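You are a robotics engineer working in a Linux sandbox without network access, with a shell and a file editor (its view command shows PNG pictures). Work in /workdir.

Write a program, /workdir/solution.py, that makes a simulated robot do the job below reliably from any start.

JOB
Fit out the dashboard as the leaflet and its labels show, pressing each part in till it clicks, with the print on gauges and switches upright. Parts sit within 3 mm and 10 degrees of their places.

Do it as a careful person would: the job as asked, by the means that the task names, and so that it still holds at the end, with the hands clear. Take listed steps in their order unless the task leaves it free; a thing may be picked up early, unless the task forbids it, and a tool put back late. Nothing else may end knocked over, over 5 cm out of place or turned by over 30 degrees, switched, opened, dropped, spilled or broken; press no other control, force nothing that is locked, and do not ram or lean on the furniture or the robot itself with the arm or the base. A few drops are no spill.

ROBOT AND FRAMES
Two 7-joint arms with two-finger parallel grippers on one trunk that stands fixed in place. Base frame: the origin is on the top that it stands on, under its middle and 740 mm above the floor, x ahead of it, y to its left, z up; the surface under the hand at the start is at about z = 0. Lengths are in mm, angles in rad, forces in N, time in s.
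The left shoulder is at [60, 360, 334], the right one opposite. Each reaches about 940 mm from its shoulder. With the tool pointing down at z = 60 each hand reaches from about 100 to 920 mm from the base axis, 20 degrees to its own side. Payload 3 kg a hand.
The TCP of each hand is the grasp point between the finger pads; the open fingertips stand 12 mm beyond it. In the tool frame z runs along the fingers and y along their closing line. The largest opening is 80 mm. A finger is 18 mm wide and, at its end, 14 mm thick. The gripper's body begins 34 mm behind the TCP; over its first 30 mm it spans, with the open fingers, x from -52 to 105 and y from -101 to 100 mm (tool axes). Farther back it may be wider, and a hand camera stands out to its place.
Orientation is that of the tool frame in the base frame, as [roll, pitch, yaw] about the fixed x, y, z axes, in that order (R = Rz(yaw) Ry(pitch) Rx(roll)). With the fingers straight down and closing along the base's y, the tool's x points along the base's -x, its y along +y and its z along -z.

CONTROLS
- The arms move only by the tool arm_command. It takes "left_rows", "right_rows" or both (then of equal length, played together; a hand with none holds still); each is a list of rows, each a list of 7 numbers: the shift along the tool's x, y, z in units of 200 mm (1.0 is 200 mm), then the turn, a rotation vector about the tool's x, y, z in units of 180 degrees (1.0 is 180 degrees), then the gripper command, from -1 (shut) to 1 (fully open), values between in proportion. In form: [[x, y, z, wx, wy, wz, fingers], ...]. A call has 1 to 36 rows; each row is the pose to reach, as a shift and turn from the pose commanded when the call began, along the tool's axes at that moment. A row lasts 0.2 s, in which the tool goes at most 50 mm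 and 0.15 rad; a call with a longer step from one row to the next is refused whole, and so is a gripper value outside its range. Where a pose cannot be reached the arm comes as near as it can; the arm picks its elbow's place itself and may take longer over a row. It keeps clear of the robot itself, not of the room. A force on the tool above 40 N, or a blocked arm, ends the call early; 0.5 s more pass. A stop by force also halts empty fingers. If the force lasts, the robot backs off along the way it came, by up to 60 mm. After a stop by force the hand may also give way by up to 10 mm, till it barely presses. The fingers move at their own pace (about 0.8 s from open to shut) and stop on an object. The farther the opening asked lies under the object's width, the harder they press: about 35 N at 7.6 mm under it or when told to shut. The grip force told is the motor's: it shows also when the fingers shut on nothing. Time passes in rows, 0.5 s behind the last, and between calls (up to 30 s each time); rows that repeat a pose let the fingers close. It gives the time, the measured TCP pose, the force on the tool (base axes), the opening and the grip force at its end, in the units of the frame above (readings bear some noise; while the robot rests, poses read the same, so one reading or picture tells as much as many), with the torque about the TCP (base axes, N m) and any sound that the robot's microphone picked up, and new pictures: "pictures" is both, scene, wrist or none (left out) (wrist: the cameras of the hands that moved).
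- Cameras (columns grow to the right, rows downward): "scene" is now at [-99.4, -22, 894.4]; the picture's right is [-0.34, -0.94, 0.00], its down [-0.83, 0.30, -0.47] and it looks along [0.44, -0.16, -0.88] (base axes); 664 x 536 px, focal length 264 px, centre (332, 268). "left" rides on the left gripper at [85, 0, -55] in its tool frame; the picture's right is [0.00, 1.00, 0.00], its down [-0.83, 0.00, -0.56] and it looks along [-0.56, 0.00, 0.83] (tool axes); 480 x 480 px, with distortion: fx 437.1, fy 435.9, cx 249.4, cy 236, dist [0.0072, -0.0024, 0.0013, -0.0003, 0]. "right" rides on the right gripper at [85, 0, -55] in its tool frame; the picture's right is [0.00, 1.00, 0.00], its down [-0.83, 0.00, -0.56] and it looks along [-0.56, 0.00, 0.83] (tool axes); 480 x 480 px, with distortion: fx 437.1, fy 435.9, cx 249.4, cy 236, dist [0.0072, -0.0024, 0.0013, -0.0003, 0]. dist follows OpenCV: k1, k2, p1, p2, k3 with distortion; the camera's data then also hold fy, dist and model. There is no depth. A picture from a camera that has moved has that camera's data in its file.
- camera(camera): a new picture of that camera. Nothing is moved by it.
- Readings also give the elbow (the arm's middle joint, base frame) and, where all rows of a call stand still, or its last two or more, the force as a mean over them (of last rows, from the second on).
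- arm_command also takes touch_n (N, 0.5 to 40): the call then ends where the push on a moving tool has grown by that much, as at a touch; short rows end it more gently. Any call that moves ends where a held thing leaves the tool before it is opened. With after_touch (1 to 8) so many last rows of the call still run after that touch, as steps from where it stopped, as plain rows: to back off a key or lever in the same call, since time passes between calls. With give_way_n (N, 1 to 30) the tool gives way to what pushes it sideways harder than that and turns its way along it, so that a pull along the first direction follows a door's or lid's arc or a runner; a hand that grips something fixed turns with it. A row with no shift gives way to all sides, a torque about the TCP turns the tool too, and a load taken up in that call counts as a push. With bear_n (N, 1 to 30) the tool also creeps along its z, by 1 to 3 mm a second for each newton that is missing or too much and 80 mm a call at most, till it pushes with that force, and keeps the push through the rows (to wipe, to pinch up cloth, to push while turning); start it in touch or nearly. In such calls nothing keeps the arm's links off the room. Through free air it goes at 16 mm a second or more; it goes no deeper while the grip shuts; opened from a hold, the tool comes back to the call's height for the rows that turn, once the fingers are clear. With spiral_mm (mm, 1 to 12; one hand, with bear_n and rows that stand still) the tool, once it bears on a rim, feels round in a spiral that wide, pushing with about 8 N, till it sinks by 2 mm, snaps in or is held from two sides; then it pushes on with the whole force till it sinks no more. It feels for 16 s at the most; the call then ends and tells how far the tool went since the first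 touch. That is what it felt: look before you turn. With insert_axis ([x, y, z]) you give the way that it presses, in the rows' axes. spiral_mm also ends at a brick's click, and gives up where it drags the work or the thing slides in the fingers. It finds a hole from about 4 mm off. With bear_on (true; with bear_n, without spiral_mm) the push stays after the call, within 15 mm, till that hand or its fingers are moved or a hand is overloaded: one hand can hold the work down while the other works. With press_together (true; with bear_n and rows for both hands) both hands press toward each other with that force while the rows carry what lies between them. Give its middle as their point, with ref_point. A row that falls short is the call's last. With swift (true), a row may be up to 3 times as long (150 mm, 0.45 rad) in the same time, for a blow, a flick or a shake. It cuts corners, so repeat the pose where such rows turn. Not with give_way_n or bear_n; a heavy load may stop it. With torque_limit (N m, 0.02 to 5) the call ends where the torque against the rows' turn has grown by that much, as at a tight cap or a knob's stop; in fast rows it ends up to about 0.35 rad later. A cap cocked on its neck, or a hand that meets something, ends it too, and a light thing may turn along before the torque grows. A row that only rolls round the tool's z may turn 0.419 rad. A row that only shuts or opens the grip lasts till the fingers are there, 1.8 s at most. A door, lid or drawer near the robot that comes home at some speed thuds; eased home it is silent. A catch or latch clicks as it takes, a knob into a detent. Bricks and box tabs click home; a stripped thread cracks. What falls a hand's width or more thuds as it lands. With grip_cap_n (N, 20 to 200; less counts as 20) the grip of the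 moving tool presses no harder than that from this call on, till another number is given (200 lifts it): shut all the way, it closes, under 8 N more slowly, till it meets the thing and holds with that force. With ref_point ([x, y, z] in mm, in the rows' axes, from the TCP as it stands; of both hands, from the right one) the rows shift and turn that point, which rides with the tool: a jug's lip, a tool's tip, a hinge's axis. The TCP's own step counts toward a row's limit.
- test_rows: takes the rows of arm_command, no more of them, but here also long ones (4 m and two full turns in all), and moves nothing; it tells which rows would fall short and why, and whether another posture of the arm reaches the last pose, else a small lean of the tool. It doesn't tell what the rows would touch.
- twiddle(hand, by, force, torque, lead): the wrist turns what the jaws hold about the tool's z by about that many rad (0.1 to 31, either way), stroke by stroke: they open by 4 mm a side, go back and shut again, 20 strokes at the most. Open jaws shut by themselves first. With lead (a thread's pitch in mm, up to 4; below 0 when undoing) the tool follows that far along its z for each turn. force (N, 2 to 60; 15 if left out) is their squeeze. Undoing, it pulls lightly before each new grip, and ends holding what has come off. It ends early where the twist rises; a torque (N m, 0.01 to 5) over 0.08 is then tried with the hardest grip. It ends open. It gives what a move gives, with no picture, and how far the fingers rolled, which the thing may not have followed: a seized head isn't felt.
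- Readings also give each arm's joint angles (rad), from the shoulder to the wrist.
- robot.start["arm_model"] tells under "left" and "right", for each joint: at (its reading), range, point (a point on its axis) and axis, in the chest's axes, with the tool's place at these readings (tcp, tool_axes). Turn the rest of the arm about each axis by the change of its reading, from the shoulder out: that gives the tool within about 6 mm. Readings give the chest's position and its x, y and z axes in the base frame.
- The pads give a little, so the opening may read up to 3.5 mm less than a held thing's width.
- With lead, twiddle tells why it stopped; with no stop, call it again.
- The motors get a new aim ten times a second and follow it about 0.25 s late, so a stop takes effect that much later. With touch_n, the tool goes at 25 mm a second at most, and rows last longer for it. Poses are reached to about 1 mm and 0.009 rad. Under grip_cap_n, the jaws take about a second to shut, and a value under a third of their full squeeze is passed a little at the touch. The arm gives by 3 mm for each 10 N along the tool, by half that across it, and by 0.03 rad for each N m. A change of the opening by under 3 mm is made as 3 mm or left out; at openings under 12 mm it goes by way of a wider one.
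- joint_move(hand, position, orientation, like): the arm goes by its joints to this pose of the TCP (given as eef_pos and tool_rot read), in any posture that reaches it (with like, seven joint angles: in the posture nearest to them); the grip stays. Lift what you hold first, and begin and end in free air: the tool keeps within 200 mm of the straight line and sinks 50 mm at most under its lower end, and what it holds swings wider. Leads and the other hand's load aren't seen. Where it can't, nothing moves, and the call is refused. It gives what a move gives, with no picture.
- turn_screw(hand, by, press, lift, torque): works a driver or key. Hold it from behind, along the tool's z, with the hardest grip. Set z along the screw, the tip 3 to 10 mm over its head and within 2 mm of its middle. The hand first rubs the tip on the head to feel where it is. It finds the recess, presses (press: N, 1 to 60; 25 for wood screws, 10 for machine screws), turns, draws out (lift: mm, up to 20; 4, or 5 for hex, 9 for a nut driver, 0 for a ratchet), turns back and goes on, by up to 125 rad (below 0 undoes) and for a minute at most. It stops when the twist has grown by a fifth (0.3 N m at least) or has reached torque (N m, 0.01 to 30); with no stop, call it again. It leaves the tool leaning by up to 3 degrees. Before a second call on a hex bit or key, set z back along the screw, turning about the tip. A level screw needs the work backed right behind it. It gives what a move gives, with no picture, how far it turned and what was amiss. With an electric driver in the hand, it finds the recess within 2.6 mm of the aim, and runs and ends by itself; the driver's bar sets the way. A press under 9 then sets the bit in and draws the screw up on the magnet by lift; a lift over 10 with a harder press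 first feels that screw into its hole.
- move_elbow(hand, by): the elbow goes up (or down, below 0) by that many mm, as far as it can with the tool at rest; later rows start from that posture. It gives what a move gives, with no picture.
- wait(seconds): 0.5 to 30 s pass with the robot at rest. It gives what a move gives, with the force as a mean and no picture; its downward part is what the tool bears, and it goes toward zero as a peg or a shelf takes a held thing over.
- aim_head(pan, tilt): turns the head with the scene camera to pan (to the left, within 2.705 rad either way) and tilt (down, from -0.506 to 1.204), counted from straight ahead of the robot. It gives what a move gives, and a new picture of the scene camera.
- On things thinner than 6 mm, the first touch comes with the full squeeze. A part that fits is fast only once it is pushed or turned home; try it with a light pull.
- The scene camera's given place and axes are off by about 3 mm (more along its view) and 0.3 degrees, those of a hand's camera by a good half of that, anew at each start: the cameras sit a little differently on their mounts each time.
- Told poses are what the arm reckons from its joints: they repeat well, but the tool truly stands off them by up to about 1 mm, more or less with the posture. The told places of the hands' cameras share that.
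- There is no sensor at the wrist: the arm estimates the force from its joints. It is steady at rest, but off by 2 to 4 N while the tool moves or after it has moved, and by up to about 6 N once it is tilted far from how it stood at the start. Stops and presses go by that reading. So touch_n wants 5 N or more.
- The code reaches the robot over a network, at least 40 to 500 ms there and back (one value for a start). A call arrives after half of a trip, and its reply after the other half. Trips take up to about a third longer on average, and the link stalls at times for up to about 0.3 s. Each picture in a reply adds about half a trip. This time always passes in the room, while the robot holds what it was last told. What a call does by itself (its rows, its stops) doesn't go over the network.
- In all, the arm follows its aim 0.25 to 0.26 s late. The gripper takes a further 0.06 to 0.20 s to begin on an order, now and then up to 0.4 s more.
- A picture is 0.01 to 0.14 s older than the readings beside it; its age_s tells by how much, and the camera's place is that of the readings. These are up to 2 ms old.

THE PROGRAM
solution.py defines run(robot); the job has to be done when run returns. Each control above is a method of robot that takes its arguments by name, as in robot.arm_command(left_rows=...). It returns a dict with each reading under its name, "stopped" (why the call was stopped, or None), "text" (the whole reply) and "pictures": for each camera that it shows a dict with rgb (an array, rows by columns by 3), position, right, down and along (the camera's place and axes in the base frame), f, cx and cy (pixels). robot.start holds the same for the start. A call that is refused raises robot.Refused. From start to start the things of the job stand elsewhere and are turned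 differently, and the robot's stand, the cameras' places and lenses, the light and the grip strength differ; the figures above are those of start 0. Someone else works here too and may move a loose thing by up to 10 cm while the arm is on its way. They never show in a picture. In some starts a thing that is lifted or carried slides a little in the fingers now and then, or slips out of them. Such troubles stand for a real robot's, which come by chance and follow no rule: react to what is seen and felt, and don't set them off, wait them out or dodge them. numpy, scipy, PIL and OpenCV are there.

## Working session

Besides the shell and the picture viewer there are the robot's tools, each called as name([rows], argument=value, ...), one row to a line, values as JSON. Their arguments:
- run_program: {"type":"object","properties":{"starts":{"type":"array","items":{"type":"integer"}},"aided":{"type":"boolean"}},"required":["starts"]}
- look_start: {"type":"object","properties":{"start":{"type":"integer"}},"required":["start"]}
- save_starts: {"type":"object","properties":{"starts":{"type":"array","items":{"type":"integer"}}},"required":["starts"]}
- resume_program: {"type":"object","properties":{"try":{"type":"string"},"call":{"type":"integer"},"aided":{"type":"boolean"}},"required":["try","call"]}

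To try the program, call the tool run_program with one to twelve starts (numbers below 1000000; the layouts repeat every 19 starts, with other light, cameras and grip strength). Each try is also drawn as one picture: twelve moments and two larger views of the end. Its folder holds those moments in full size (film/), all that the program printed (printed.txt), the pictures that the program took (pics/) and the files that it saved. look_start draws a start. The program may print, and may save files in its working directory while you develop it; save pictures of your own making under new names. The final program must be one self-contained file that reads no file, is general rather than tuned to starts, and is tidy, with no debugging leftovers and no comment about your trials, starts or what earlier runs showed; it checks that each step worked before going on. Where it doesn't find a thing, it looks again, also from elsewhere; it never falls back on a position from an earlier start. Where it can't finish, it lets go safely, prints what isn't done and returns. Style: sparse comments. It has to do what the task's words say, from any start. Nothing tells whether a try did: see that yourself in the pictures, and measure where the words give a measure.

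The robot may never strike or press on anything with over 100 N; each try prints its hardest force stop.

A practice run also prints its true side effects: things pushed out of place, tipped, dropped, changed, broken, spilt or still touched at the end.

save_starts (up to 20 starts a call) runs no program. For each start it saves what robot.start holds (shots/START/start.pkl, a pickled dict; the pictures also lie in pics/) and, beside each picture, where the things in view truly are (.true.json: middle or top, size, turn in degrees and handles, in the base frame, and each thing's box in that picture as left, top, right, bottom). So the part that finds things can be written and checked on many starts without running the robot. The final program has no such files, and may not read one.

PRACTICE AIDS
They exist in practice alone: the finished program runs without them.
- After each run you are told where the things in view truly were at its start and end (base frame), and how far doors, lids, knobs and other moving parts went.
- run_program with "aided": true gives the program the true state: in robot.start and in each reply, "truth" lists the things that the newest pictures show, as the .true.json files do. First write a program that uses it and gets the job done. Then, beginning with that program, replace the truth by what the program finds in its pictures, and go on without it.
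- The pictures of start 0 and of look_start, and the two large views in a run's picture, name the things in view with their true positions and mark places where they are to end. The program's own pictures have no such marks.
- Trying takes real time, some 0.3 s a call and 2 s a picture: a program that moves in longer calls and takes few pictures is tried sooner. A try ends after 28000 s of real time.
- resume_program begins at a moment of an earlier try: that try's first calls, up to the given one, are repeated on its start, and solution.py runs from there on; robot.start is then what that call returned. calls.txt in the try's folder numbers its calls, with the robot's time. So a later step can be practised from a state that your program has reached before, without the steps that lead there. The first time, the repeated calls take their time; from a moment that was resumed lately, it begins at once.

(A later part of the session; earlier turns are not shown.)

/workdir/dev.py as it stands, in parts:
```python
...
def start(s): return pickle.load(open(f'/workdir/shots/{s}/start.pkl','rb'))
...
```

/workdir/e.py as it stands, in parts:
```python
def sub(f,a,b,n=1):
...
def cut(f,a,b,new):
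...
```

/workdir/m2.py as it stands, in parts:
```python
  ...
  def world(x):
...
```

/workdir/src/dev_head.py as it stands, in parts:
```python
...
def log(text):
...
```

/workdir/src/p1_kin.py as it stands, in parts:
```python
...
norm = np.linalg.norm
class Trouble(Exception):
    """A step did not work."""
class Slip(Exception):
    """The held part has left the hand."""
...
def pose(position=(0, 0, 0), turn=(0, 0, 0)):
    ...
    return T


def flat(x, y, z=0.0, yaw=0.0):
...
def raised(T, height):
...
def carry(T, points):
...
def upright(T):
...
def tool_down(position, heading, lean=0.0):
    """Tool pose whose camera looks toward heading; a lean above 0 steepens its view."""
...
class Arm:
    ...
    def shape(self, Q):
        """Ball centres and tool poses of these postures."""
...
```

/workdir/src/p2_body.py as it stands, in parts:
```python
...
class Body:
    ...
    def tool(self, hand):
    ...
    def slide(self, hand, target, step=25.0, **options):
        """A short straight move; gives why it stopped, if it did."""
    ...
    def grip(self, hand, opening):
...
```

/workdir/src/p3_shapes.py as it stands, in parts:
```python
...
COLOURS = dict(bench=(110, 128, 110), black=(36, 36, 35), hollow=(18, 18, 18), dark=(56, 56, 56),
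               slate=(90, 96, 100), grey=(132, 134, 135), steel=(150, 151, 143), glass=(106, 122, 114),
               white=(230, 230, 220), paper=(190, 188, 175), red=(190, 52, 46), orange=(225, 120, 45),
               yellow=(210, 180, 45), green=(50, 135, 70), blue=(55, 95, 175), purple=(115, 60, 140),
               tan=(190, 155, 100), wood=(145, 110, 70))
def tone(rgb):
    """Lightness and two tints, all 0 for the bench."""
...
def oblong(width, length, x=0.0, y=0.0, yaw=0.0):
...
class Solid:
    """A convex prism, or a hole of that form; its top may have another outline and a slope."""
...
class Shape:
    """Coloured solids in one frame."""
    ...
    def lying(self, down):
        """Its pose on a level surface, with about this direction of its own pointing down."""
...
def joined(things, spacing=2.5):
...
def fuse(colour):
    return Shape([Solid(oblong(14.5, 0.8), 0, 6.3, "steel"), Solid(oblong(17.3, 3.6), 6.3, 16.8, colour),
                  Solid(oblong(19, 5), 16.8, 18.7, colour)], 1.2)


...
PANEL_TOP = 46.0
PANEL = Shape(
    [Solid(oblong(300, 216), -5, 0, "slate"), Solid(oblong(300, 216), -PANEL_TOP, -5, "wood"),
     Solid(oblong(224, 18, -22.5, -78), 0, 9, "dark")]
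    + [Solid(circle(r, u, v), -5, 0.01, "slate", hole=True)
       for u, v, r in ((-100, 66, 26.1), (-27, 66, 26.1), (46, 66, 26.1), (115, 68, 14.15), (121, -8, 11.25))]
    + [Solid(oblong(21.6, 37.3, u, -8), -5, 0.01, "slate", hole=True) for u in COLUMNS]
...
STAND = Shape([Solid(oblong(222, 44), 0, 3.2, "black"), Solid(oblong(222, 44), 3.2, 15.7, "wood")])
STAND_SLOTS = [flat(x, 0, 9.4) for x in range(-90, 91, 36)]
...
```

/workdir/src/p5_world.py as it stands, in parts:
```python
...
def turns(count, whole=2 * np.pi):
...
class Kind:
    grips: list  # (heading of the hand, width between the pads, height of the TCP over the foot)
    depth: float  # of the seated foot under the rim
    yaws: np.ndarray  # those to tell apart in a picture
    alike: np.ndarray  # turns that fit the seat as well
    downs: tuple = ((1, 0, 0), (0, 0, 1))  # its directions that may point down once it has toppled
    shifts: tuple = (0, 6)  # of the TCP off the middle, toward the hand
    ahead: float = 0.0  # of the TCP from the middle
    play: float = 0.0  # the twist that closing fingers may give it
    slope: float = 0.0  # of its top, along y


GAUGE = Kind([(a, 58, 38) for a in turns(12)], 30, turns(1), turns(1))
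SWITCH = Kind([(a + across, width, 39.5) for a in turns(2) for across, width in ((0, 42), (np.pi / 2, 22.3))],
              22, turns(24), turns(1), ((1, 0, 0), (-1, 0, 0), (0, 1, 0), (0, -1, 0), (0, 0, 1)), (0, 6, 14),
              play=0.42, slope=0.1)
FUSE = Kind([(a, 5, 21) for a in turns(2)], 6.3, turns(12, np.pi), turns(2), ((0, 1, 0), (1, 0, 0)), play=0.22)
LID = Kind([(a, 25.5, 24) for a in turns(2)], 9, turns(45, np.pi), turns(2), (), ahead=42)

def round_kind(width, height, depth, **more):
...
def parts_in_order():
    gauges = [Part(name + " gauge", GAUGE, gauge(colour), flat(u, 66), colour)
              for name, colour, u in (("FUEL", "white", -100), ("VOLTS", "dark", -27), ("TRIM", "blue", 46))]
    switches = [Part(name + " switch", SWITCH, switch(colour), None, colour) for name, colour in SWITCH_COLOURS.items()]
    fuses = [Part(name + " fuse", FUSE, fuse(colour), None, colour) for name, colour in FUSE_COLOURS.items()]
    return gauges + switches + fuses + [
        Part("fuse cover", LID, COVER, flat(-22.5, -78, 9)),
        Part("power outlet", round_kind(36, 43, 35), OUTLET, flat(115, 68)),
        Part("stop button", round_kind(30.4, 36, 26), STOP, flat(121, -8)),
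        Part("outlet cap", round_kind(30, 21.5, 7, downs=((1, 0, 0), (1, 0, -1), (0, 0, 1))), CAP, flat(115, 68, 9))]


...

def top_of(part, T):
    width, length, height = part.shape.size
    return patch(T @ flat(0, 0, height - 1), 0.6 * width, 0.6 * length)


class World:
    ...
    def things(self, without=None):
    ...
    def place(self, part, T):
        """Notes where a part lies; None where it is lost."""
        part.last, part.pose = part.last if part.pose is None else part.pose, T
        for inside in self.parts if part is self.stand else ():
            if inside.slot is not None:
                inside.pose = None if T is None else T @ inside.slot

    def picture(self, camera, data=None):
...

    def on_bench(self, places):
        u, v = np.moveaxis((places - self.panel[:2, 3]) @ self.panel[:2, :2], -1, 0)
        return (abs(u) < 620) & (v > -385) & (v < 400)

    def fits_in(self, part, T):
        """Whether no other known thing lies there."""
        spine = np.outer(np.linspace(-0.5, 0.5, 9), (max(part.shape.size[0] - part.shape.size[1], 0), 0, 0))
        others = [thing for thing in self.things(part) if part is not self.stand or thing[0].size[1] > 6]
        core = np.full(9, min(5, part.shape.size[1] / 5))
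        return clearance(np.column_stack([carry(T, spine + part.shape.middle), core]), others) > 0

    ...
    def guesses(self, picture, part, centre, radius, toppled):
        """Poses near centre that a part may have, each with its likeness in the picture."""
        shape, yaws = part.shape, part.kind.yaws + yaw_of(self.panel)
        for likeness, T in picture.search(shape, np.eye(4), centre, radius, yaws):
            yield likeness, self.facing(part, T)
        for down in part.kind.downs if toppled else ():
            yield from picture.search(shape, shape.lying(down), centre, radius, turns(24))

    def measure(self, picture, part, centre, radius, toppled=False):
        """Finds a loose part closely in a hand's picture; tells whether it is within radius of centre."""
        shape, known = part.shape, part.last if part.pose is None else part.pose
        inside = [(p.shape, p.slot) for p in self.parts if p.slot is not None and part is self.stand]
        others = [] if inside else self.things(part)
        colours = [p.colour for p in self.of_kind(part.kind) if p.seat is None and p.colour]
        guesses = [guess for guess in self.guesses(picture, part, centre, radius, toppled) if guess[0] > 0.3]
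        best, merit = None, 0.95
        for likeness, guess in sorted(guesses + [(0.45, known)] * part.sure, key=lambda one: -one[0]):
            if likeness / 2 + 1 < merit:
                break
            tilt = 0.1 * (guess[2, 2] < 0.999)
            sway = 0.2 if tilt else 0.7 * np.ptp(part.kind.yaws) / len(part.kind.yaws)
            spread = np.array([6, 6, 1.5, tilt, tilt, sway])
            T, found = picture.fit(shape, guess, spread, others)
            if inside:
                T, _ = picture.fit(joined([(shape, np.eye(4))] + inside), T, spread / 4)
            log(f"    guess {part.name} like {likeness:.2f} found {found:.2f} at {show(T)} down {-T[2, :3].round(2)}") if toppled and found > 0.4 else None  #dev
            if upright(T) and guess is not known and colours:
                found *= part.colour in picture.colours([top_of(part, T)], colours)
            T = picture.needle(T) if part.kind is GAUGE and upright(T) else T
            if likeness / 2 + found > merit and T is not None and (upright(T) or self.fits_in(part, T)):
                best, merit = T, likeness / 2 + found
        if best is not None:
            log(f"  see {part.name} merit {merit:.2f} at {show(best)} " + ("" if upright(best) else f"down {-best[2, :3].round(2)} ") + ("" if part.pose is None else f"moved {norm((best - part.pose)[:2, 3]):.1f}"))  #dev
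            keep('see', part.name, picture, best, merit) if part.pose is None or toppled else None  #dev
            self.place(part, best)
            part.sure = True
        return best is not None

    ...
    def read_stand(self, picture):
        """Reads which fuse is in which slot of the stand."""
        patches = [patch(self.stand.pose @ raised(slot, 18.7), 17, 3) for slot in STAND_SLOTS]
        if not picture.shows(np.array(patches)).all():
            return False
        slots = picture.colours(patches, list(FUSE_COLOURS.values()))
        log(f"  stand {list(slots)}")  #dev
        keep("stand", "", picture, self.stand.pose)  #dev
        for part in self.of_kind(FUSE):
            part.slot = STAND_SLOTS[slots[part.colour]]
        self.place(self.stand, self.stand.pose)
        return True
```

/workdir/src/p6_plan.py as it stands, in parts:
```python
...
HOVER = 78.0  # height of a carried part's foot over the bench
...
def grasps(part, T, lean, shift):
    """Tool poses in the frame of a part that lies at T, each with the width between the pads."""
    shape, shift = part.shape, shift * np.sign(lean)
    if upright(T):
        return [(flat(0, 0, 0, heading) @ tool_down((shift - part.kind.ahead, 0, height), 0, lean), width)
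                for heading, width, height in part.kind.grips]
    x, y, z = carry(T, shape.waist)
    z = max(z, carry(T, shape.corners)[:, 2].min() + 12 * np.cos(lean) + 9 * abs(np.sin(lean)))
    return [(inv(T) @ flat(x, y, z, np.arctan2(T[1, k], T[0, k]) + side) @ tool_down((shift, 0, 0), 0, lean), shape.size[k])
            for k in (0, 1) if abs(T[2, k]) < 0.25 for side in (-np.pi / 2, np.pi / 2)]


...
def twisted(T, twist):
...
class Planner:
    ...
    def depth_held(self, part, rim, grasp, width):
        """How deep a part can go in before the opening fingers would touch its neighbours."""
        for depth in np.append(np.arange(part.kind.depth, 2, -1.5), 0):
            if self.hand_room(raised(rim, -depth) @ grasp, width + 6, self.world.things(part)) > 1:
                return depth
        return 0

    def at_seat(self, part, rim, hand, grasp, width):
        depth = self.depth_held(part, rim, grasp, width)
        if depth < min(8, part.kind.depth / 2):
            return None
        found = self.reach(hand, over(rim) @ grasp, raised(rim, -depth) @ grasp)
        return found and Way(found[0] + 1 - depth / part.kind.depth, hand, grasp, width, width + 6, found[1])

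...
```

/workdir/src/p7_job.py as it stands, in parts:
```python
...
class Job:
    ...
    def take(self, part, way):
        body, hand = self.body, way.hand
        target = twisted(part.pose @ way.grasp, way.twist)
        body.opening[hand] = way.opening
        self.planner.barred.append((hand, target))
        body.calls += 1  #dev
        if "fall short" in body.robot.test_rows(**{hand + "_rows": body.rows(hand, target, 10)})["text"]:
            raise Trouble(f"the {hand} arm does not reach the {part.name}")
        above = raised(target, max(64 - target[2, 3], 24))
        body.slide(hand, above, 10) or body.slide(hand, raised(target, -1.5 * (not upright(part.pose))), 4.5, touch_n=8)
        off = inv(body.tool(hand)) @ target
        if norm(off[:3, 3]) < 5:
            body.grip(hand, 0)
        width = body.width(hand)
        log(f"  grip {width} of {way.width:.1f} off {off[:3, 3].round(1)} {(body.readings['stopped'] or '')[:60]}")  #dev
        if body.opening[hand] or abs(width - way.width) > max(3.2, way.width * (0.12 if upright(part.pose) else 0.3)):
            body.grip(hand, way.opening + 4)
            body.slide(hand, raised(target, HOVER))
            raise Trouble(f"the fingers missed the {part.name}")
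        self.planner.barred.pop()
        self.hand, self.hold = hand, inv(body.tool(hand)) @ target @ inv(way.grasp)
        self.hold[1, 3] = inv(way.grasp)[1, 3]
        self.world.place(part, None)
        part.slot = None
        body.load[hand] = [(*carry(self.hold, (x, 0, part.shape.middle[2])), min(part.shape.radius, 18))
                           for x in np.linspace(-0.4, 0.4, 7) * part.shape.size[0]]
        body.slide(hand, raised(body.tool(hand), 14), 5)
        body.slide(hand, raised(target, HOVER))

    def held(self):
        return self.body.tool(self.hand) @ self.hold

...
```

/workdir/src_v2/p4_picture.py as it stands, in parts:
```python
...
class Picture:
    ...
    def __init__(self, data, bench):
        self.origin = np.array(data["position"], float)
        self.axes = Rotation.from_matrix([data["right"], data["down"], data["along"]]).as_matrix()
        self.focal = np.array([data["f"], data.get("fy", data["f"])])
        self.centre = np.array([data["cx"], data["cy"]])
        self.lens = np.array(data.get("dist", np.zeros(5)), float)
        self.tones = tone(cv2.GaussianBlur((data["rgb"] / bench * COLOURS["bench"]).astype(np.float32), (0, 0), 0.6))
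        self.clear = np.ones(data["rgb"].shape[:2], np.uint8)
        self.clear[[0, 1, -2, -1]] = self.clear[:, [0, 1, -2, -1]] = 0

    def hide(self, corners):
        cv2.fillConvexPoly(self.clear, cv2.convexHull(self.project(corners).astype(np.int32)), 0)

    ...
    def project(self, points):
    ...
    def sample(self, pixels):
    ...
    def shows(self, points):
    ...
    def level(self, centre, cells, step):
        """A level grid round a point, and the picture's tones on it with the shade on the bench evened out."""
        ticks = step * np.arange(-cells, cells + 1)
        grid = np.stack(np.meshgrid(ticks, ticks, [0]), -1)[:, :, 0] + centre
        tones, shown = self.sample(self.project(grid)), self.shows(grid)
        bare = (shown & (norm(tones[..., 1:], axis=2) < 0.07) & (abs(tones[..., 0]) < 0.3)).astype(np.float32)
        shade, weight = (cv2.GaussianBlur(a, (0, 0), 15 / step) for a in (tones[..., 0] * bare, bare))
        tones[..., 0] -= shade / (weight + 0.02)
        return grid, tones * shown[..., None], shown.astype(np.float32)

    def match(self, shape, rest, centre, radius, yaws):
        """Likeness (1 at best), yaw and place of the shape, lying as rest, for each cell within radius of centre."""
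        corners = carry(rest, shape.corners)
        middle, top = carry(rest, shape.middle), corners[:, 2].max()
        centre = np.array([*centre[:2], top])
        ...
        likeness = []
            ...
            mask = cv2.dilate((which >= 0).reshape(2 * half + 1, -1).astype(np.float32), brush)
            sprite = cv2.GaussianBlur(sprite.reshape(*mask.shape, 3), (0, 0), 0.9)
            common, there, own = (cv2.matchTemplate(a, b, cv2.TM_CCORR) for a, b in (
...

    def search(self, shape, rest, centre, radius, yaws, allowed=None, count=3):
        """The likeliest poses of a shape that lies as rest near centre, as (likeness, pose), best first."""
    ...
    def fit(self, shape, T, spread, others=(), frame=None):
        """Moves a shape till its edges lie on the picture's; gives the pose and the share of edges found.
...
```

```bash
cd /workdir && python - <<'E'
from e import *
sub('p3_shapes.py','''    return Shape([Solid(oblong(14.5, 0.8), 0, 6.3, "steel"), Solid(oblong(17.3, 3.6), 6.3, 16.8, colour),
                  Solid(oblong(19, 5), 16.8, 18.7, colour)], 1.2)''','''    return Shape([Solid(oblong(5.2, 0.8, x), 0, 6.3, "steel") for x in (-4.65, 4.65)]
                 + [Solid(oblong(17.3, 3.6), 6.3, 16.8, colour), Solid(oblong(19, 5), 16.8, 18.7, colour)], 1.2)''')
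sub('p4_picture.py','''        self.clear = np.ones(''','''        self.ground = np.zeros(3, np.float32)
        self.clear = np.ones(''')
sub('p4_picture.py','''    def hide(self, corners):''','''    def against(self, colour):
        """The same picture, for searching on a ground of this colour."""
        new = copy.copy(self)
        new.ground = tone(COLOURS[colour])
        return new

    def hide(self, corners):''')
sub('p4_picture.py','tones, shown = self.sample(self.project(grid)), self.shows(grid)','tones, shown = self.sample(self.project(grid)) - self.ground, self.shows(grid)')
sub('p4_picture.py','''            sprite = cv2.GaussianBlur(sprite''','''            sprite[which >= 0] -= self.ground
            sprite = cv2.GaussianBlur(sprite''')
sub('p5_world.py','''        for down in part.kind.downs if toppled else ():
            yield from picture.search(shape, shape.lying(down), centre, radius, turns(24))
''','''        if not toppled:
            return
        rests = [shape.lying(down) for down in part.kind.downs]
        for rest in rests:
            yield from picture.search(shape, rest, centre, radius, turns(24))
        for below, T, height, colour in ((PANEL, self.panel, PANEL_TOP, "slate"), (STAND, self.stand.pose, 15.7, "wood")):
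            if T is None or part.last is None or norm((part.last - T)[:2, 3]) > below.radius + 20:
                continue
            for rest in [np.eye(4)] + rests:
                yield from picture.against(colour).search(shape, raised(rest, height), centre, radius, turns(24),
                                                          lambda places: inside(places, T, below.size / 2))
''')
sub('p5_world.py','''def top_of(part''','''def inside(places, T, half):
    return (abs((places - T[:2, 3]) @ T[:2, :2]) < half[:2]).all(-1)


def top_of(part''')
cut('p5_world.py','    def on_bench(self, places)','    def fits_in','''    def on_bench(self, places):
        return inside(places, self.panel, (620, 390))

''')
sub('p5_world.py','''        inside = [(p.shape, p.slot) for p in self.parts if p.slot is not None and part is self.stand]
        others = [] if inside else''','''        fuses = [(p.shape, p.slot) for p in self.parts if p.slot is not None and part is self.stand]
        others = [] if fuses else''')
sub('p5_world.py','''            if inside:
                T, _ = picture.fit(joined([(shape, np.eye(4))] + inside)''','''            if fuses:
                T, _ = picture.fit(joined([(shape, np.eye(4))] + fuses)''')
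sub('p5_world.py','''        for inside in self.parts if part is self.stand else ():
            if inside.slot is not None:
                inside.pose = None if T is None else T @ inside.slot''','''        for other in self.parts if part is self.stand else ():
            if other.slot is not None:
                other.pose = None if T is None else T @ other.slot''')
sub('p5_world.py','''(upright(T) or self.fits_in(part, T)):''','''(guess is known or self.fits_in(part, T)):''')
sub('p5_world.py','''            part.slot = STAND_SLOTS[slots[part.colour]]
''','''            part.slot, part.sure = STAND_SLOTS[slots[part.colour]], True
''')
sub('p5_world.py','''        for likeness, T in picture.search(shape, np.eye(4), centre, radius, yaws):
            yield''','''        for likeness, T in picture.search(shape, np.eye(4), centre, radius, yaws) if part.kind is not FUSE else ():
            yield''')
sub('p5_world.py','for rest in [np.eye(4)] + rests:','for rest in [np.eye(4)] * (part.kind is not FUSE) + rests:')
# planning
sub('p6_plan.py','''    shape, shift = part.shape, shift * np.sign(lean)
    if upright(T):
        return [(flat(0, 0, 0, heading) @ tool_down((shift - part.kind.ahead, 0, height), 0, lean), width)
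                for heading, width, height in part.kind.grips]
    x, y, z = carry(T, shape.waist)
    z = max(z, carry(T, shape.corners)[:, 2].min() + 12 * np.cos(lean) + 9 * abs(np.sin(lean)))
''','''    shape, shift, tips = part.shape, shift * np.sign(lean), 12 * np.cos(lean) + 8 * abs(np.sin(lean))
    if upright(T):
        return [(flat(0, 0, 0, heading) @ tool_down((shift - part.kind.ahead, 0, height + tips), 0, lean), width)
                for heading, width, height in part.kind.grips]
    x, y, z = carry(T, shape.waist)
    z = max(z, carry(T, shape.corners)[:, 2].min() + tips + 0.5)
''')
sub('p5_world.py','height of the TCP over the foot','height of the fingertips over the foot')
sub('p5_world.py','(a, 58, 38)','(a, 58, 26)'); sub('p5_world.py','width, 39.5)','width, 27.5)'); sub('p5_world.py','(a, 5, 21)','(a, 5, 9)'); sub('p5_world.py','(a, 25.5, 24)','(a, 25.5, 12)')
sub('p5_world.py','round_kind(36, 43, 35)','round_kind(36, 31, 35)'); sub('p5_world.py','round_kind(30.4, 36, 26)','round_kind(30.4, 24, 26)'); sub('p5_world.py','round_kind(30, 21.5, 7','round_kind(30, 9.5, 7')
sub('p6_plan.py','''width + 6, self.world.things(part)) > 1:''','''width + 9, self.world.things(part)) > 1:''')
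sub('p6_plan.py','found[0] + 1 - depth / part.kind.depth','found[0] + 2 * (1 - depth / part.kind.depth)')
sub('p7_job.py','''            body.slide(hand, raised(target, HOVER))
            raise Trouble(f"the fingers missed''','''            body.slide(hand, raised(target, HOVER))
            if width < 2:
                self.planner.barred.pop()
                self.lose(part)
            raise Trouble(f"the fingers missed''')
sub('p7_job.py','''        self.world.place(part, None)
        part.slot = None
''','''        self.lose(part)
''')
sub('p7_job.py','''        body.slide(hand, raised(body.tool(hand), 14), 5)
''','''        if way.twist and part.kind is FUSE:  # a twisted fuse would wedge in its slot and lift the stand
            body.slide(hand, twisted(target, 0.08 * np.sign(way.twist)))
            body.slide(hand, target)
        body.slide(hand, raised(body.tool(hand), 14), 5)
''')
sub('p7_job.py','''    def held(self):''','''    def lose(self, part):
        self.world.place(part, None)
        part.slot = None

    def held(self):''')
sub('p7_job.py','''            self.world.place(part, None)
            raise Trouble(f"the {part.name} is out of reach")''','''            self.lose(part)
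            raise Trouble(f"the {part.name} is out of reach")''')
E
cat > drop.py <<'E'

_take = Job.take
def take(self, part, way):
    _take(self, part, way)
    rnd = self.__dict__.setdefault("rnd", np.random.default_rng(int(self.body.robot.start["pictures"]["scene"]["rgb"].sum()) % 9973))
    done = self.__dict__.setdefault("dropped", set())
    if part.name in done: return
    done.add(part.name)
    if rnd.random() < DROP(part):
        T = self.body.tool(self.hand)
        self.body.slide(self.hand, T @ pose(turn=(rnd.normal(0, .08), rnd.normal(0, .2), 0)))
        log(f"DROP {part.name}")
        self.body.load[self.hand] = []
        self.body.grip(self.hand, self.body.width(self.hand) + 8)
        raise Slip()
Job.take = take
E
python build.py; (cat drop.py; echo 'def DROP(p): return {id(SWITCH):.6,id(FUSE):.6,id(GAUGE):.5,id(LID):.5}.get(id(p.kind),.8)') | python probe.py; python t10.py 12 9 13
```

```text
12  l0:4 l0:3 l12:4 l0:1 l0:2 l0:2 l0:2 l0:2 l0:3 r36t0.2s6:16 r24:6 r0:2 r0:3 r0:4 r-24:4 r0:2 r0:2 l12:5(6s) l0:2
9  r-24:6 l0:3 r0:4 l0:2 l0:2 l0:2 l0:2 r0:2 Rl-24t-0.4s14:31(10s) r24:5 r12:4 r12:3 r0:3 r0:2 r0:2 r0:2 r0:1 r0:3 r0:2
13  r0:4 r0:3 r0:3 l0:1 l0:3 l0:2 Rl-33t0.4:18 r0:2 r24:5 r24:5 r24:4 r12:3 r0:2 r0:2 r0:2 r0:2 r0:1 r0:3 r0:2
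```

run_program(starts=[5,12])

```text
start 5: the program ran to its end; ended at 3814 s after 1428 calls; force stops 5, the hardest at 40 N; side effects: dash rocker on the floor; picture: runs/028_start5/film.png
truly, at the start (base frame, mm): fuel gauge middle [158.0, 50.0, 20.0], turned -55.0 degrees; volt gauge middle [393.0, -52.0, 20.0], turned -21.0 degrees; trim gauge middle [322.0, 64.0, 20.0], turned -48.0 degrees; rocker switch middle [327.0, -152.0, 18.0], turned -54.0 degrees; blade fuse middle [625.0, -557.0, 19.0], turned -44.0 degrees; rocker switch middle [251.0, -184.0, 18.0], turned -45.0 degrees; blade fuse middle [703.0, -631.0, 19.0], turned -44.0 degrees; rocker switch middle [286.0, -61.0, 18.0], turned -72.0 degrees; blade fuse middle [573.0, -507.0, 19.0], turned -44.0 degrees; rocker switch middle [166.0, -165.0, 18.0], turned -41.0 degrees; blade fuse middle [677.0, -606.0, 19.0], turned -44.0 degrees; rocker switch middle [177.0, -33.0, 18.0], turned -26.0 degrees; blade fuse middle [599.0, -532.0, 19.0], turned -44.0 degrees; rocker switch middle [205.0, -104.0, 18.0], turned -58.0 degrees; blade fuse middle [651.0, -581.0, 19.0], turned -44.0 degrees; fuse cover middle [684.0, -514.0, 13.0], turned -48.0 degrees
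truly, at the end (base frame, mm): fuel gauge middle [425.0, -183.0, 36.0], turned -46.0 degrees; volt gauge middle [477.0, -235.0, 36.0], turned -45.0 degrees; trim gauge middle [528.0, -286.0, 36.0], turned -45.0 degrees; rocker switch middle [359.0, -221.0, 42.0], turned -45.0 degrees; blade fuse middle [337.0, -299.0, 58.0], turned -45.0 degrees; rocker switch middle [414.0, -276.0, 42.0], turned -45.0 degrees; rocker switch middle [233.0, -183.0, 12.0], turned 164.0 degrees; rocker switch middle [469.0, -332.0, 42.0], turned -45.0 degrees; rocker switch middle [496.0, -359.0, 44.0], turned -47.0 degrees; fuse cover middle [378.0, -340.0, 59.0], turned -45.0 degrees; power outlet middle [578.0, -334.0, 33.0], turned -63.0 degrees; outlet cap middle [590.0, -328.0, 64.0], turned -81.0 degrees; stop button middle [529.0, -392.0, 42.0], turned -56.0 degrees; fuse stand middle [647.0, -561.0, 8.0], turned -51.0 degrees; panel leaflet middle [765.0, -157.0, 133.0], turned -43.0 degrees
real 8967 s, cpu 7079 s
Not done: ANCHOR switch, HORN switch, PUMP switch, 5 A fuse, 15 A fuse, 20 A fuse, outlet cap

start 12: the program crashed; ended at 2517 s after 1049 calls; force stops 1, the hardest at 40 N; side effects: none; picture: runs/028_start12/film.png
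truly, at the start (base frame, mm): fuel gauge middle [818.0, 421.0, 20.0], turned -124.0 degrees; volt gauge middle [612.0, 226.0, 20.0], turned -115.0 degrees; trim gauge middle [638.0, 346.0, 20.0], turned -165.0 degrees; rocker switch middle [564.0, 391.0, 18.0], turned -142.0 degrees; rocker switch middle [374.0, 474.0, 18.0], turned -130.0 degrees; rocker switch middle [495.0, 462.0, 18.0], turned -139.0 degrees; rocker switch middle [428.0, 548.0, 18.0], turned -126.0 degrees; rocker switch middle [575.0, 518.0, 18.0], turned -150.0 degrees; rocker switch middle [683.0, 534.0, 18.0], turned -134.0 degrees; fuse cover middle [192.0, 28.0, 13.0], turned -133.0 degrees; power outlet middle [327.0, 19.0, 22.0], turned -168.0 degrees; outlet cap middle [254.0, -44.0, 9.0], turned -117.0 degrees; stop button middle [268.0, -120.0, 22.0], turned -167.0 degrees; panel leaflet middle [557.0, -62.0, 133.0], turned -138.0 degrees
truly, at the end (base frame, mm): fuel gauge middle [524.0, 282.0, 36.0], turned -132.0 degrees; volt gauge middle [472.0, 231.0, 36.0], turned -133.0 degrees; trim gauge middle [421.0, 179.0, 36.0], turned -135.0 degrees; rocker switch middle [458.0, 321.0, 42.0], turned -135.0 degrees; rocker switch middle [431.0, 293.0, 42.0], turned -135.0 degrees; blade fuse middle [145.0, 238.0, 19.0], turned -105.0 degrees; rocker switch middle [403.0, 266.0, 42.0], turned -135.0 degrees; rocker switch middle [375.0, 238.0, 42.0], turned -135.0 degrees; blade fuse middle [326.0, 288.0, 59.0], turned -135.0 degrees; rocker switch middle [348.0, 211.0, 42.0], turned -135.0 degrees; fuse cover middle [367.0, 329.0, 59.0], turned -135.0 degrees; power outlet middle [373.0, 129.0, 33.0], turned -126.0 degrees; outlet cap middle [372.0, 135.0, 64.0], turned 144.0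 degrees; stop button middle [315.0, 178.0, 42.0], turned -135.0 degrees; fuse stand middle [122.0, 151.0, 8.0], turned -105.0 degrees; panel leaflet middle [557.0, -62.0, 133.0], turned -138.0 degrees
real 2777 s, cpu 1543 s
Traceback (most recent call last):
  File "solution.py", line 1660, in run
    job.fit_part(part)
    ~~~~~~~~~~~~^^^^^^
  File "solution.py", line 1629, in fit_part
    self.bring(part)
    ~~~~~~~~~~^^^^^^
  File "solution.py", line 1607, in bring
    plan = self.planner.plan(part)
  File "solution.py", line 1322, in plan
    return (self.turn_up(part, T, spots, np.inf)
            ~~~~~~~~~~~~^^^^^^^^^^^^^^^^^^^^^^^^
  File "solution.py", line 1292, in turn_up
    tilt = np.arccos(min((better @ there[2, :3]).max(), 1))
                          ~~~~~~~^~~~~~~~~~~~~~
ValueError: matmul: Input operand 1 has a mismatch in its core dimension 0, with gufunc signature (n?,k),(k,m?)->(n?,m?) (size 3 is different from 0)
```

```bash
cd /workdir; grep -vE "guess|drift|  hand |needle|passed its|  see .* moved [0-3]\." runs/028_start5/log.txt | cut -c1-150 | awk '{k=$0; gsub(/[-0-9. ]/,"",k); if (c[k]++<3) print}' | head -130
```

```text
missing 
panel [ 448.6 -301.5   45.9  -44.9]
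  see DECK switch merit 1.29 at [176.8 -34.1   1.1 -25.4] moved 5.3
  see PUMP switch merit 1.33 at [ 204.8 -104.8    1.   -58.2] moved 4.8
FUEL gauge: t 24 call 8 right cost 4.1 width 58/74 lean -0
  grip 56.4 of 58.0 off [-0.5  0.2  0.1] 
DROP FUEL gauge
SLIP FUEL gauge at [167.   59.7  80.9 -53. ] call 18
  see FUEL gauge merit 1.33 at [175.4  68.6  -0.7 -55.8] 
FUEL gauge: t 49 call 23 right cost 3.9 width 58/74 lean -0
  grip 56.4 of 58.0 off [ 0.1 -0.1  0.2] 
  hole 0.70 [ 0.6  0.3 -0.5] aim [ 0.3 -0.1  2.8] in 23.5 of 24.0 clicks 0
  press FUEL gauge 20 {}: top [1.  0.9 2.1] clicks False
  press FUEL gauge 30 {}: top [0.7 0.8 1. ] clicks True
VOLTS gauge: t 88 call 46 right cost 3.2 width 58/74 lean -0
VOLTS gauge: t 89 call 48 right cost 3.2 width 58/74 lean -0
  grip 56.4 of 58.0 off [ 0.  -0.1 -0.1] 
DROP VOLTS gauge
SLIP VOLTS gauge at [391.2 -54.6  77.  -22.1] call 58
  see VOLTS gauge merit 1.32 at [412.7 -39.1  -2.4 -23. ] 
VOLTS gauge: t 106 call 62 right cost 3.3 width 58/74 lean -0
  hole 0.67 [-0.1  0.3  0.1] aim [ 0.3 -0.8  3.4] in 1.7 of 22.5 clicks 0
  spiral 24.1 off [-0.2  0.9] clicks 0
  press VOLTS gauge 20 {}: top [-0.1  0.6  0.4] clicks True
TRIM gauge: t 150 call 85 right cost 3.3 width 58/74 lean -0
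DROP TRIM gauge
SLIP TRIM gauge at [325.5  68.9  78.5 -47.9] call 95
  see TRIM gauge merit 1.38 at [327.7  71.4  -2.5 -48.1] 
TRIM gauge: t 167 call 99 right cost 3.4 width 58/74 lean -0
  hole 0.69 [ 0.7 -0.3 -0. ] aim [ 0.6 -0.2  3. ] in 1.9 of 22.5 clicks 0
  spiral 24.7 off [-1.6 -1.2] clicks 0
  press TRIM gauge 20 {}: top [0.9 0.4 1.5] clicks False
  press TRIM gauge 30 {}: top [0.5 0.2 0.8] clicks True
NAV switch: t 205 call 124 left cost 1.5 width 42/58 lean -0
  push 15 20.7 off [0.4 0.2] clicks 0
  push 26 21.8 off [-0.1  0.3] clicks 1
ANCHOR switch: t 239 call 146 left cost 1.1 width 42/58 lean -0
DROP ANCHOR switch
SLIP ANCHOR switch at [ 247.6 -175.7   77.9  -44.9] call 156
  see ANCHOR switch merit 1.35 at [ 237.7 -155.2   10.5  -60.3] down [-1.  -0.  -0.1] 
ANCHOR switch: t 255 call 160 RELAY left cost 21.0 width 47/54 lean -12 shift 2 put -12 down [-1.  -0.  -0.1] at [419.9 -75.3  10.4 -60.2]
  see ANCHOR switch merit 1.41 at [418.5 -76.5   9.8 -45.5] down [-1.   0.  -0.1] 
ANCHOR switch: t 318 call 178 RELAY left cost 7.2 width 47/63 lean -24 shift 2 put 48 down [-0.2  0.  -1. ] at [422.6 -72.6   1.9  45.4]
  see ANCHOR switch merit 1.45 at [423.  -71.5   0.3  45.5] 
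ANCHOR switch: t 367 call 197 left cost 1.6 width 42/58 lean -0
    ! joint_move stopped (left hand): the held thing left the tool; the commanded pose is now the measured one
SLIP ANCHOR switch at [ 403.  -252.8  112.7  -40.3] call 207
    ! arm_command heard: thud
  see ANCHOR switch merit 1.18 at [ 572.9 -325.1   61.2 -172.6] down [ 0.   0.9 -0.4] 
ANCHOR switch: t 394 call 211 RELAY right cost 1.5 width 24/40 lean 56 put -12 down [ 0.  0. -1.] at [ 674.9 -329.3   -0.  -134.7]
  LOST ANCHOR switch at [ 572.9 -325.1   61.2 -172.6]
ANCHOR switch: t 418 call 215 RELAY right cost 4.8 width 24/40 lean 48 put -24 down [ 0.  0. -1.] at [ 336.  -443.2    0.2  132.8]
  LOST ANCHOR switch at [ 479.4 -322.5   62.1    5.6]
ANCHOR switch: t 442 call 218 RELAY right cost 3.6 width 24/40 lean 48 put -24 down [ 0. -0. -1.] at [ 674.8 -329.4    0.    43.9]
  LOST ANCHOR switch at [ 543.7 -336.2   61.6   95.7]
TROUBLE the ANCHOR switch is out of reach (call 221)
ANCHOR switch: t 520 call 227 RELAY right cost 24.6 width 42/63 lean 64 twist -0.42 shift 6
    refused right [2.04, -0.61, 0.35, 2.96, 0.3, 1.3, -0.11] [2.47, 0.11, 0.11, 2.78, 0.1, 1.36, 0.04]
    refused right [2.05, -0.19, 0.47, 2.85, 0.22, 1.35, -0.06] [2.47, 0.11, 0.11, 2.78, 0.1, 1.36, 0.04]
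    refused right [2.06, -0.01, 0.5, 2.81, 0.16, 1.36, 0.0] [2.47, 0.11, 0.11, 2.78, 0.1, 1.36, 0.04]
TROUBLE the right arm does not get there (call 259)
ANCHOR switch: t 576 call 259 RELAY right cost 24.0 width 42/63 lean 64 twist -0.42 shift 6
TROUBLE the right arm does not get there (call 289)
ANCHOR switch: t 599 call 289 RELAY right cost 24.0 width 42/63 lean 64 twist -0.42 shift 6
TROUBLE the right arm does not get there (call 319)
GIVE UP ANCHOR switch
BILGE switch: t 693 call 409 left cost 1.7 width 42/58 lean -0
  push 15 21.4 off [ 1.2 -0.6] clicks 0
HORN switch: t 725 call 428 left cost 2.3 width 42/53 lean -0
DROP HORN switch
SLIP HORN switch at [ 176.2 -176.1   81.2  -40.6] call 438
  see HORN switch merit 1.34 at [ 217.1 -192.6    8.3  -63.9] down [ 1.   0.  -0.1] 
HORN switch: t 752 call 446 RELAY left cost 17.9 width 47/63 lean -0 put -0 down [ 1.   0.  -0.1] at [ 250.4 -188.8    9.5  161.2]
HORN switch: t 769 call 449 RELAY left cost 20.3 width 47/63 lean -0 put -0 down [ 1.  -0.  -0.1] at [ 250.4 -188.8   10.7  171.9]
  see HORN switch merit 1.47 at [ 252.  -190.2    8.5  160.5] down [ 1.   0.  -0.2] 
HORN switch: t 810 call 466 RELAY left cost 16.0 width 47/63 lean -0 put -0 down [ 1.   0.  -0.2] at [ 250.4 -188.8    9.5  160.6]
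  see HORN switch merit 1.41 at [ 251.8 -190.9   10.5 -165.2] down [ 1.  -0.  -0.1] 
GIVE UP HORN switch
DECK switch: t 1079 call 565 right cost 3.2 width 22/38 lean 12
PUMP switch: t 1120 call 587 right cost 3.8 width 22/38 lean 12
DROP PUMP switch
SLIP PUMP switch at [ 210.4 -103.2   77.6  -57.6] call 597
  see PUMP switch merit 1.31 at [373.3 -13.4   8.8 130.2] down [-1.   0.  -0.1] 
PUMP switch: t 1178 call 613 RELAY left cost 10.2 width 47/63 lean 36 shift 2 put -33 down [-0.2  0.  -1. ] at [416.7 -72.1   2.3 135.6]
  see PUMP switch merit 1.39 at [418.1 -72.9   0.6 134.7] 
PUMP switch: t 1220 call 630 right cost 2.5 width 42/58 lean -0
    ! arm_command stopped in row 4 (right hand): the held thing left the tool; the commanded pose is now the measured one
SLIP PUMP switch at [ 495.9 -360.2   54.3  -44.7] call 645
  see PUMP switch merit 1.19 at [ 493.  -360.6   44.9  -46.4] 
PUMP switch: t 1260 call 649 right cost 1.6 width 42/58 lean -0
  LOST PUMP switch at [ 493.  -360.6   44.9  -46.4]
  see PUMP switch merit 1.22 at [ 497.9 -358.4   44.8  -46.3] 
  LOST PUMP switch at [ 497.9 -358.4   44.8  -46.3]
  see PUMP switch merit 1.05 at [ 453.2 -347.9   61.3  -42.6] down [-0.1  0.9 -0.3] 
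PUMP switch: t 1324 call 657 RELAY right cost 5.4 width 24/40 lean 48 put -24 down [-0. -0. -1.] at [ 336.3 -443.3    0.4  -49.5]
  LOST PUMP switch at [ 453.2 -347.9   61.3  -42.6]
  see PUMP switch merit 1.18 at [ 302.2 -240.9   56.8  115.8] down [ 1.   0.  -0.1] 
PUMP switch: t 1381 call 663 RELAY left cost 6.8 width 47/63 lean -33 shift 2 put 48 down [ 0.1  0.  -1. ] at [ 306.8 -130.8    0.6  -91.4]
TROUBLE the PUMP switch is out of reach (call 671)
PUMP switch: t 1535 call 680 RELAY left cost 7.5 width 47/63 lean -33 shift 2 put 48 down [ 0.1 -0.  -1. ] at [ 306.9 -130.6    0.8  -87.4]
GIVE UP PUMP switch
  see fuse stand merit 1.44 at [ 637.3 -570.6    1.1  -43.4] moved 5.0
  stand ['red', 'yellow', 'tan', 'green', 'blue', 'purple']
5 A fuse: t 1670 call 696 right cost 5.0 width 5/21 lean 24
DROP 5 A fuse
SLIP 5 A fuse at [ 621.5 -554.    89.   -43.9] call 707
  see outlet cap merit 1.41 at [ 773.4 -479.4    0.6  -44.9] moved 5.4
  see 5 A fuse merit 1.11 at [ 625.5 -559.3   10.7  -43. ] 
5 A fuse: t 1691 call 711 right cost 5.0 width 5/21 lean 24
  LOST 5 A fuse at [ 625.5 -559.3   10.7  -43. ]
  see 5 A fuse merit 1.20 at [ 636.4 -544.3   17.  -135.2] down [-0.   1.  -0.2] 
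5 A fuse: t 1699 call 714 right cost 17.9 width 19/40 lean -24 twist -0.22 shift 9 put 55 down [-0. -0. -1.] at [ 308.5 -272.1   54.9  135.1]
TROUBLE the 5 A fuse is out of reach (call 716)
  see 5 A fuse merit 1.20 at [ 637.2 -545.4   18.8 -133.1] down [-0.  1.  0.] 
TROUBLE the 5 A fuse is out of reach (call 718)
  see 5 A fuse merit 1.15 at [ 636.5 -545.3   18.  -134.1] down [ 0.  1. -0.] 
TROUBLE the 5 A fuse is out of reach (call 720)
  see power outlet merit 1.24 at [ 687.7 -397.8   -0.3  -44.9] moved 4.2
    unlike right [0.37, 0.33, -0.02, 0.03, -0.23, -0.12, 0.34]
    refused left [0.99, -0.03, -0.04, 2.33, 0.18, 1.38, 0.34] [0.01, -0.05, 0.8, 2.19, -0.43, 1.06, 0.43]
    refused left [0.92, -0.04, -0.05, 2.25, -0.21, 1.19, 0.41] [0.26, -0.12, 0.34, 2.55, 0.21, 1.39, -0.21]
    refused left [0.96, -0.01, 0.0, 2.15, 0.24, 1.89, -0.17] [0.2, -0.35, 0.57, 2.24, 0.17, 1.74, 0.02]
TROUBLE the 5 A fuse is not to be seen (call 827)
GIVE UP 5 A fuse
3 A fuse: t 2044 call 827 right cost 5.1 width 5/21 lean 24
3 A fuse: t 2053 call 830 right cost 14.2 width 5/12 lean 12 twist -0.22 shift 6
  spiral 6.0 off [0.1 0.2] clicks 1
  see fuse stand merit 1.39 at [ 647.1 -561.1    0.3  -51.1] moved 12.6
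15 A fuse: t 2122 call 867 right cost 7.9 width 5/16 lean 12 shift 6
  LOST 5 A fuse at [ 714.1 -613.2   22.8  122.7]
```

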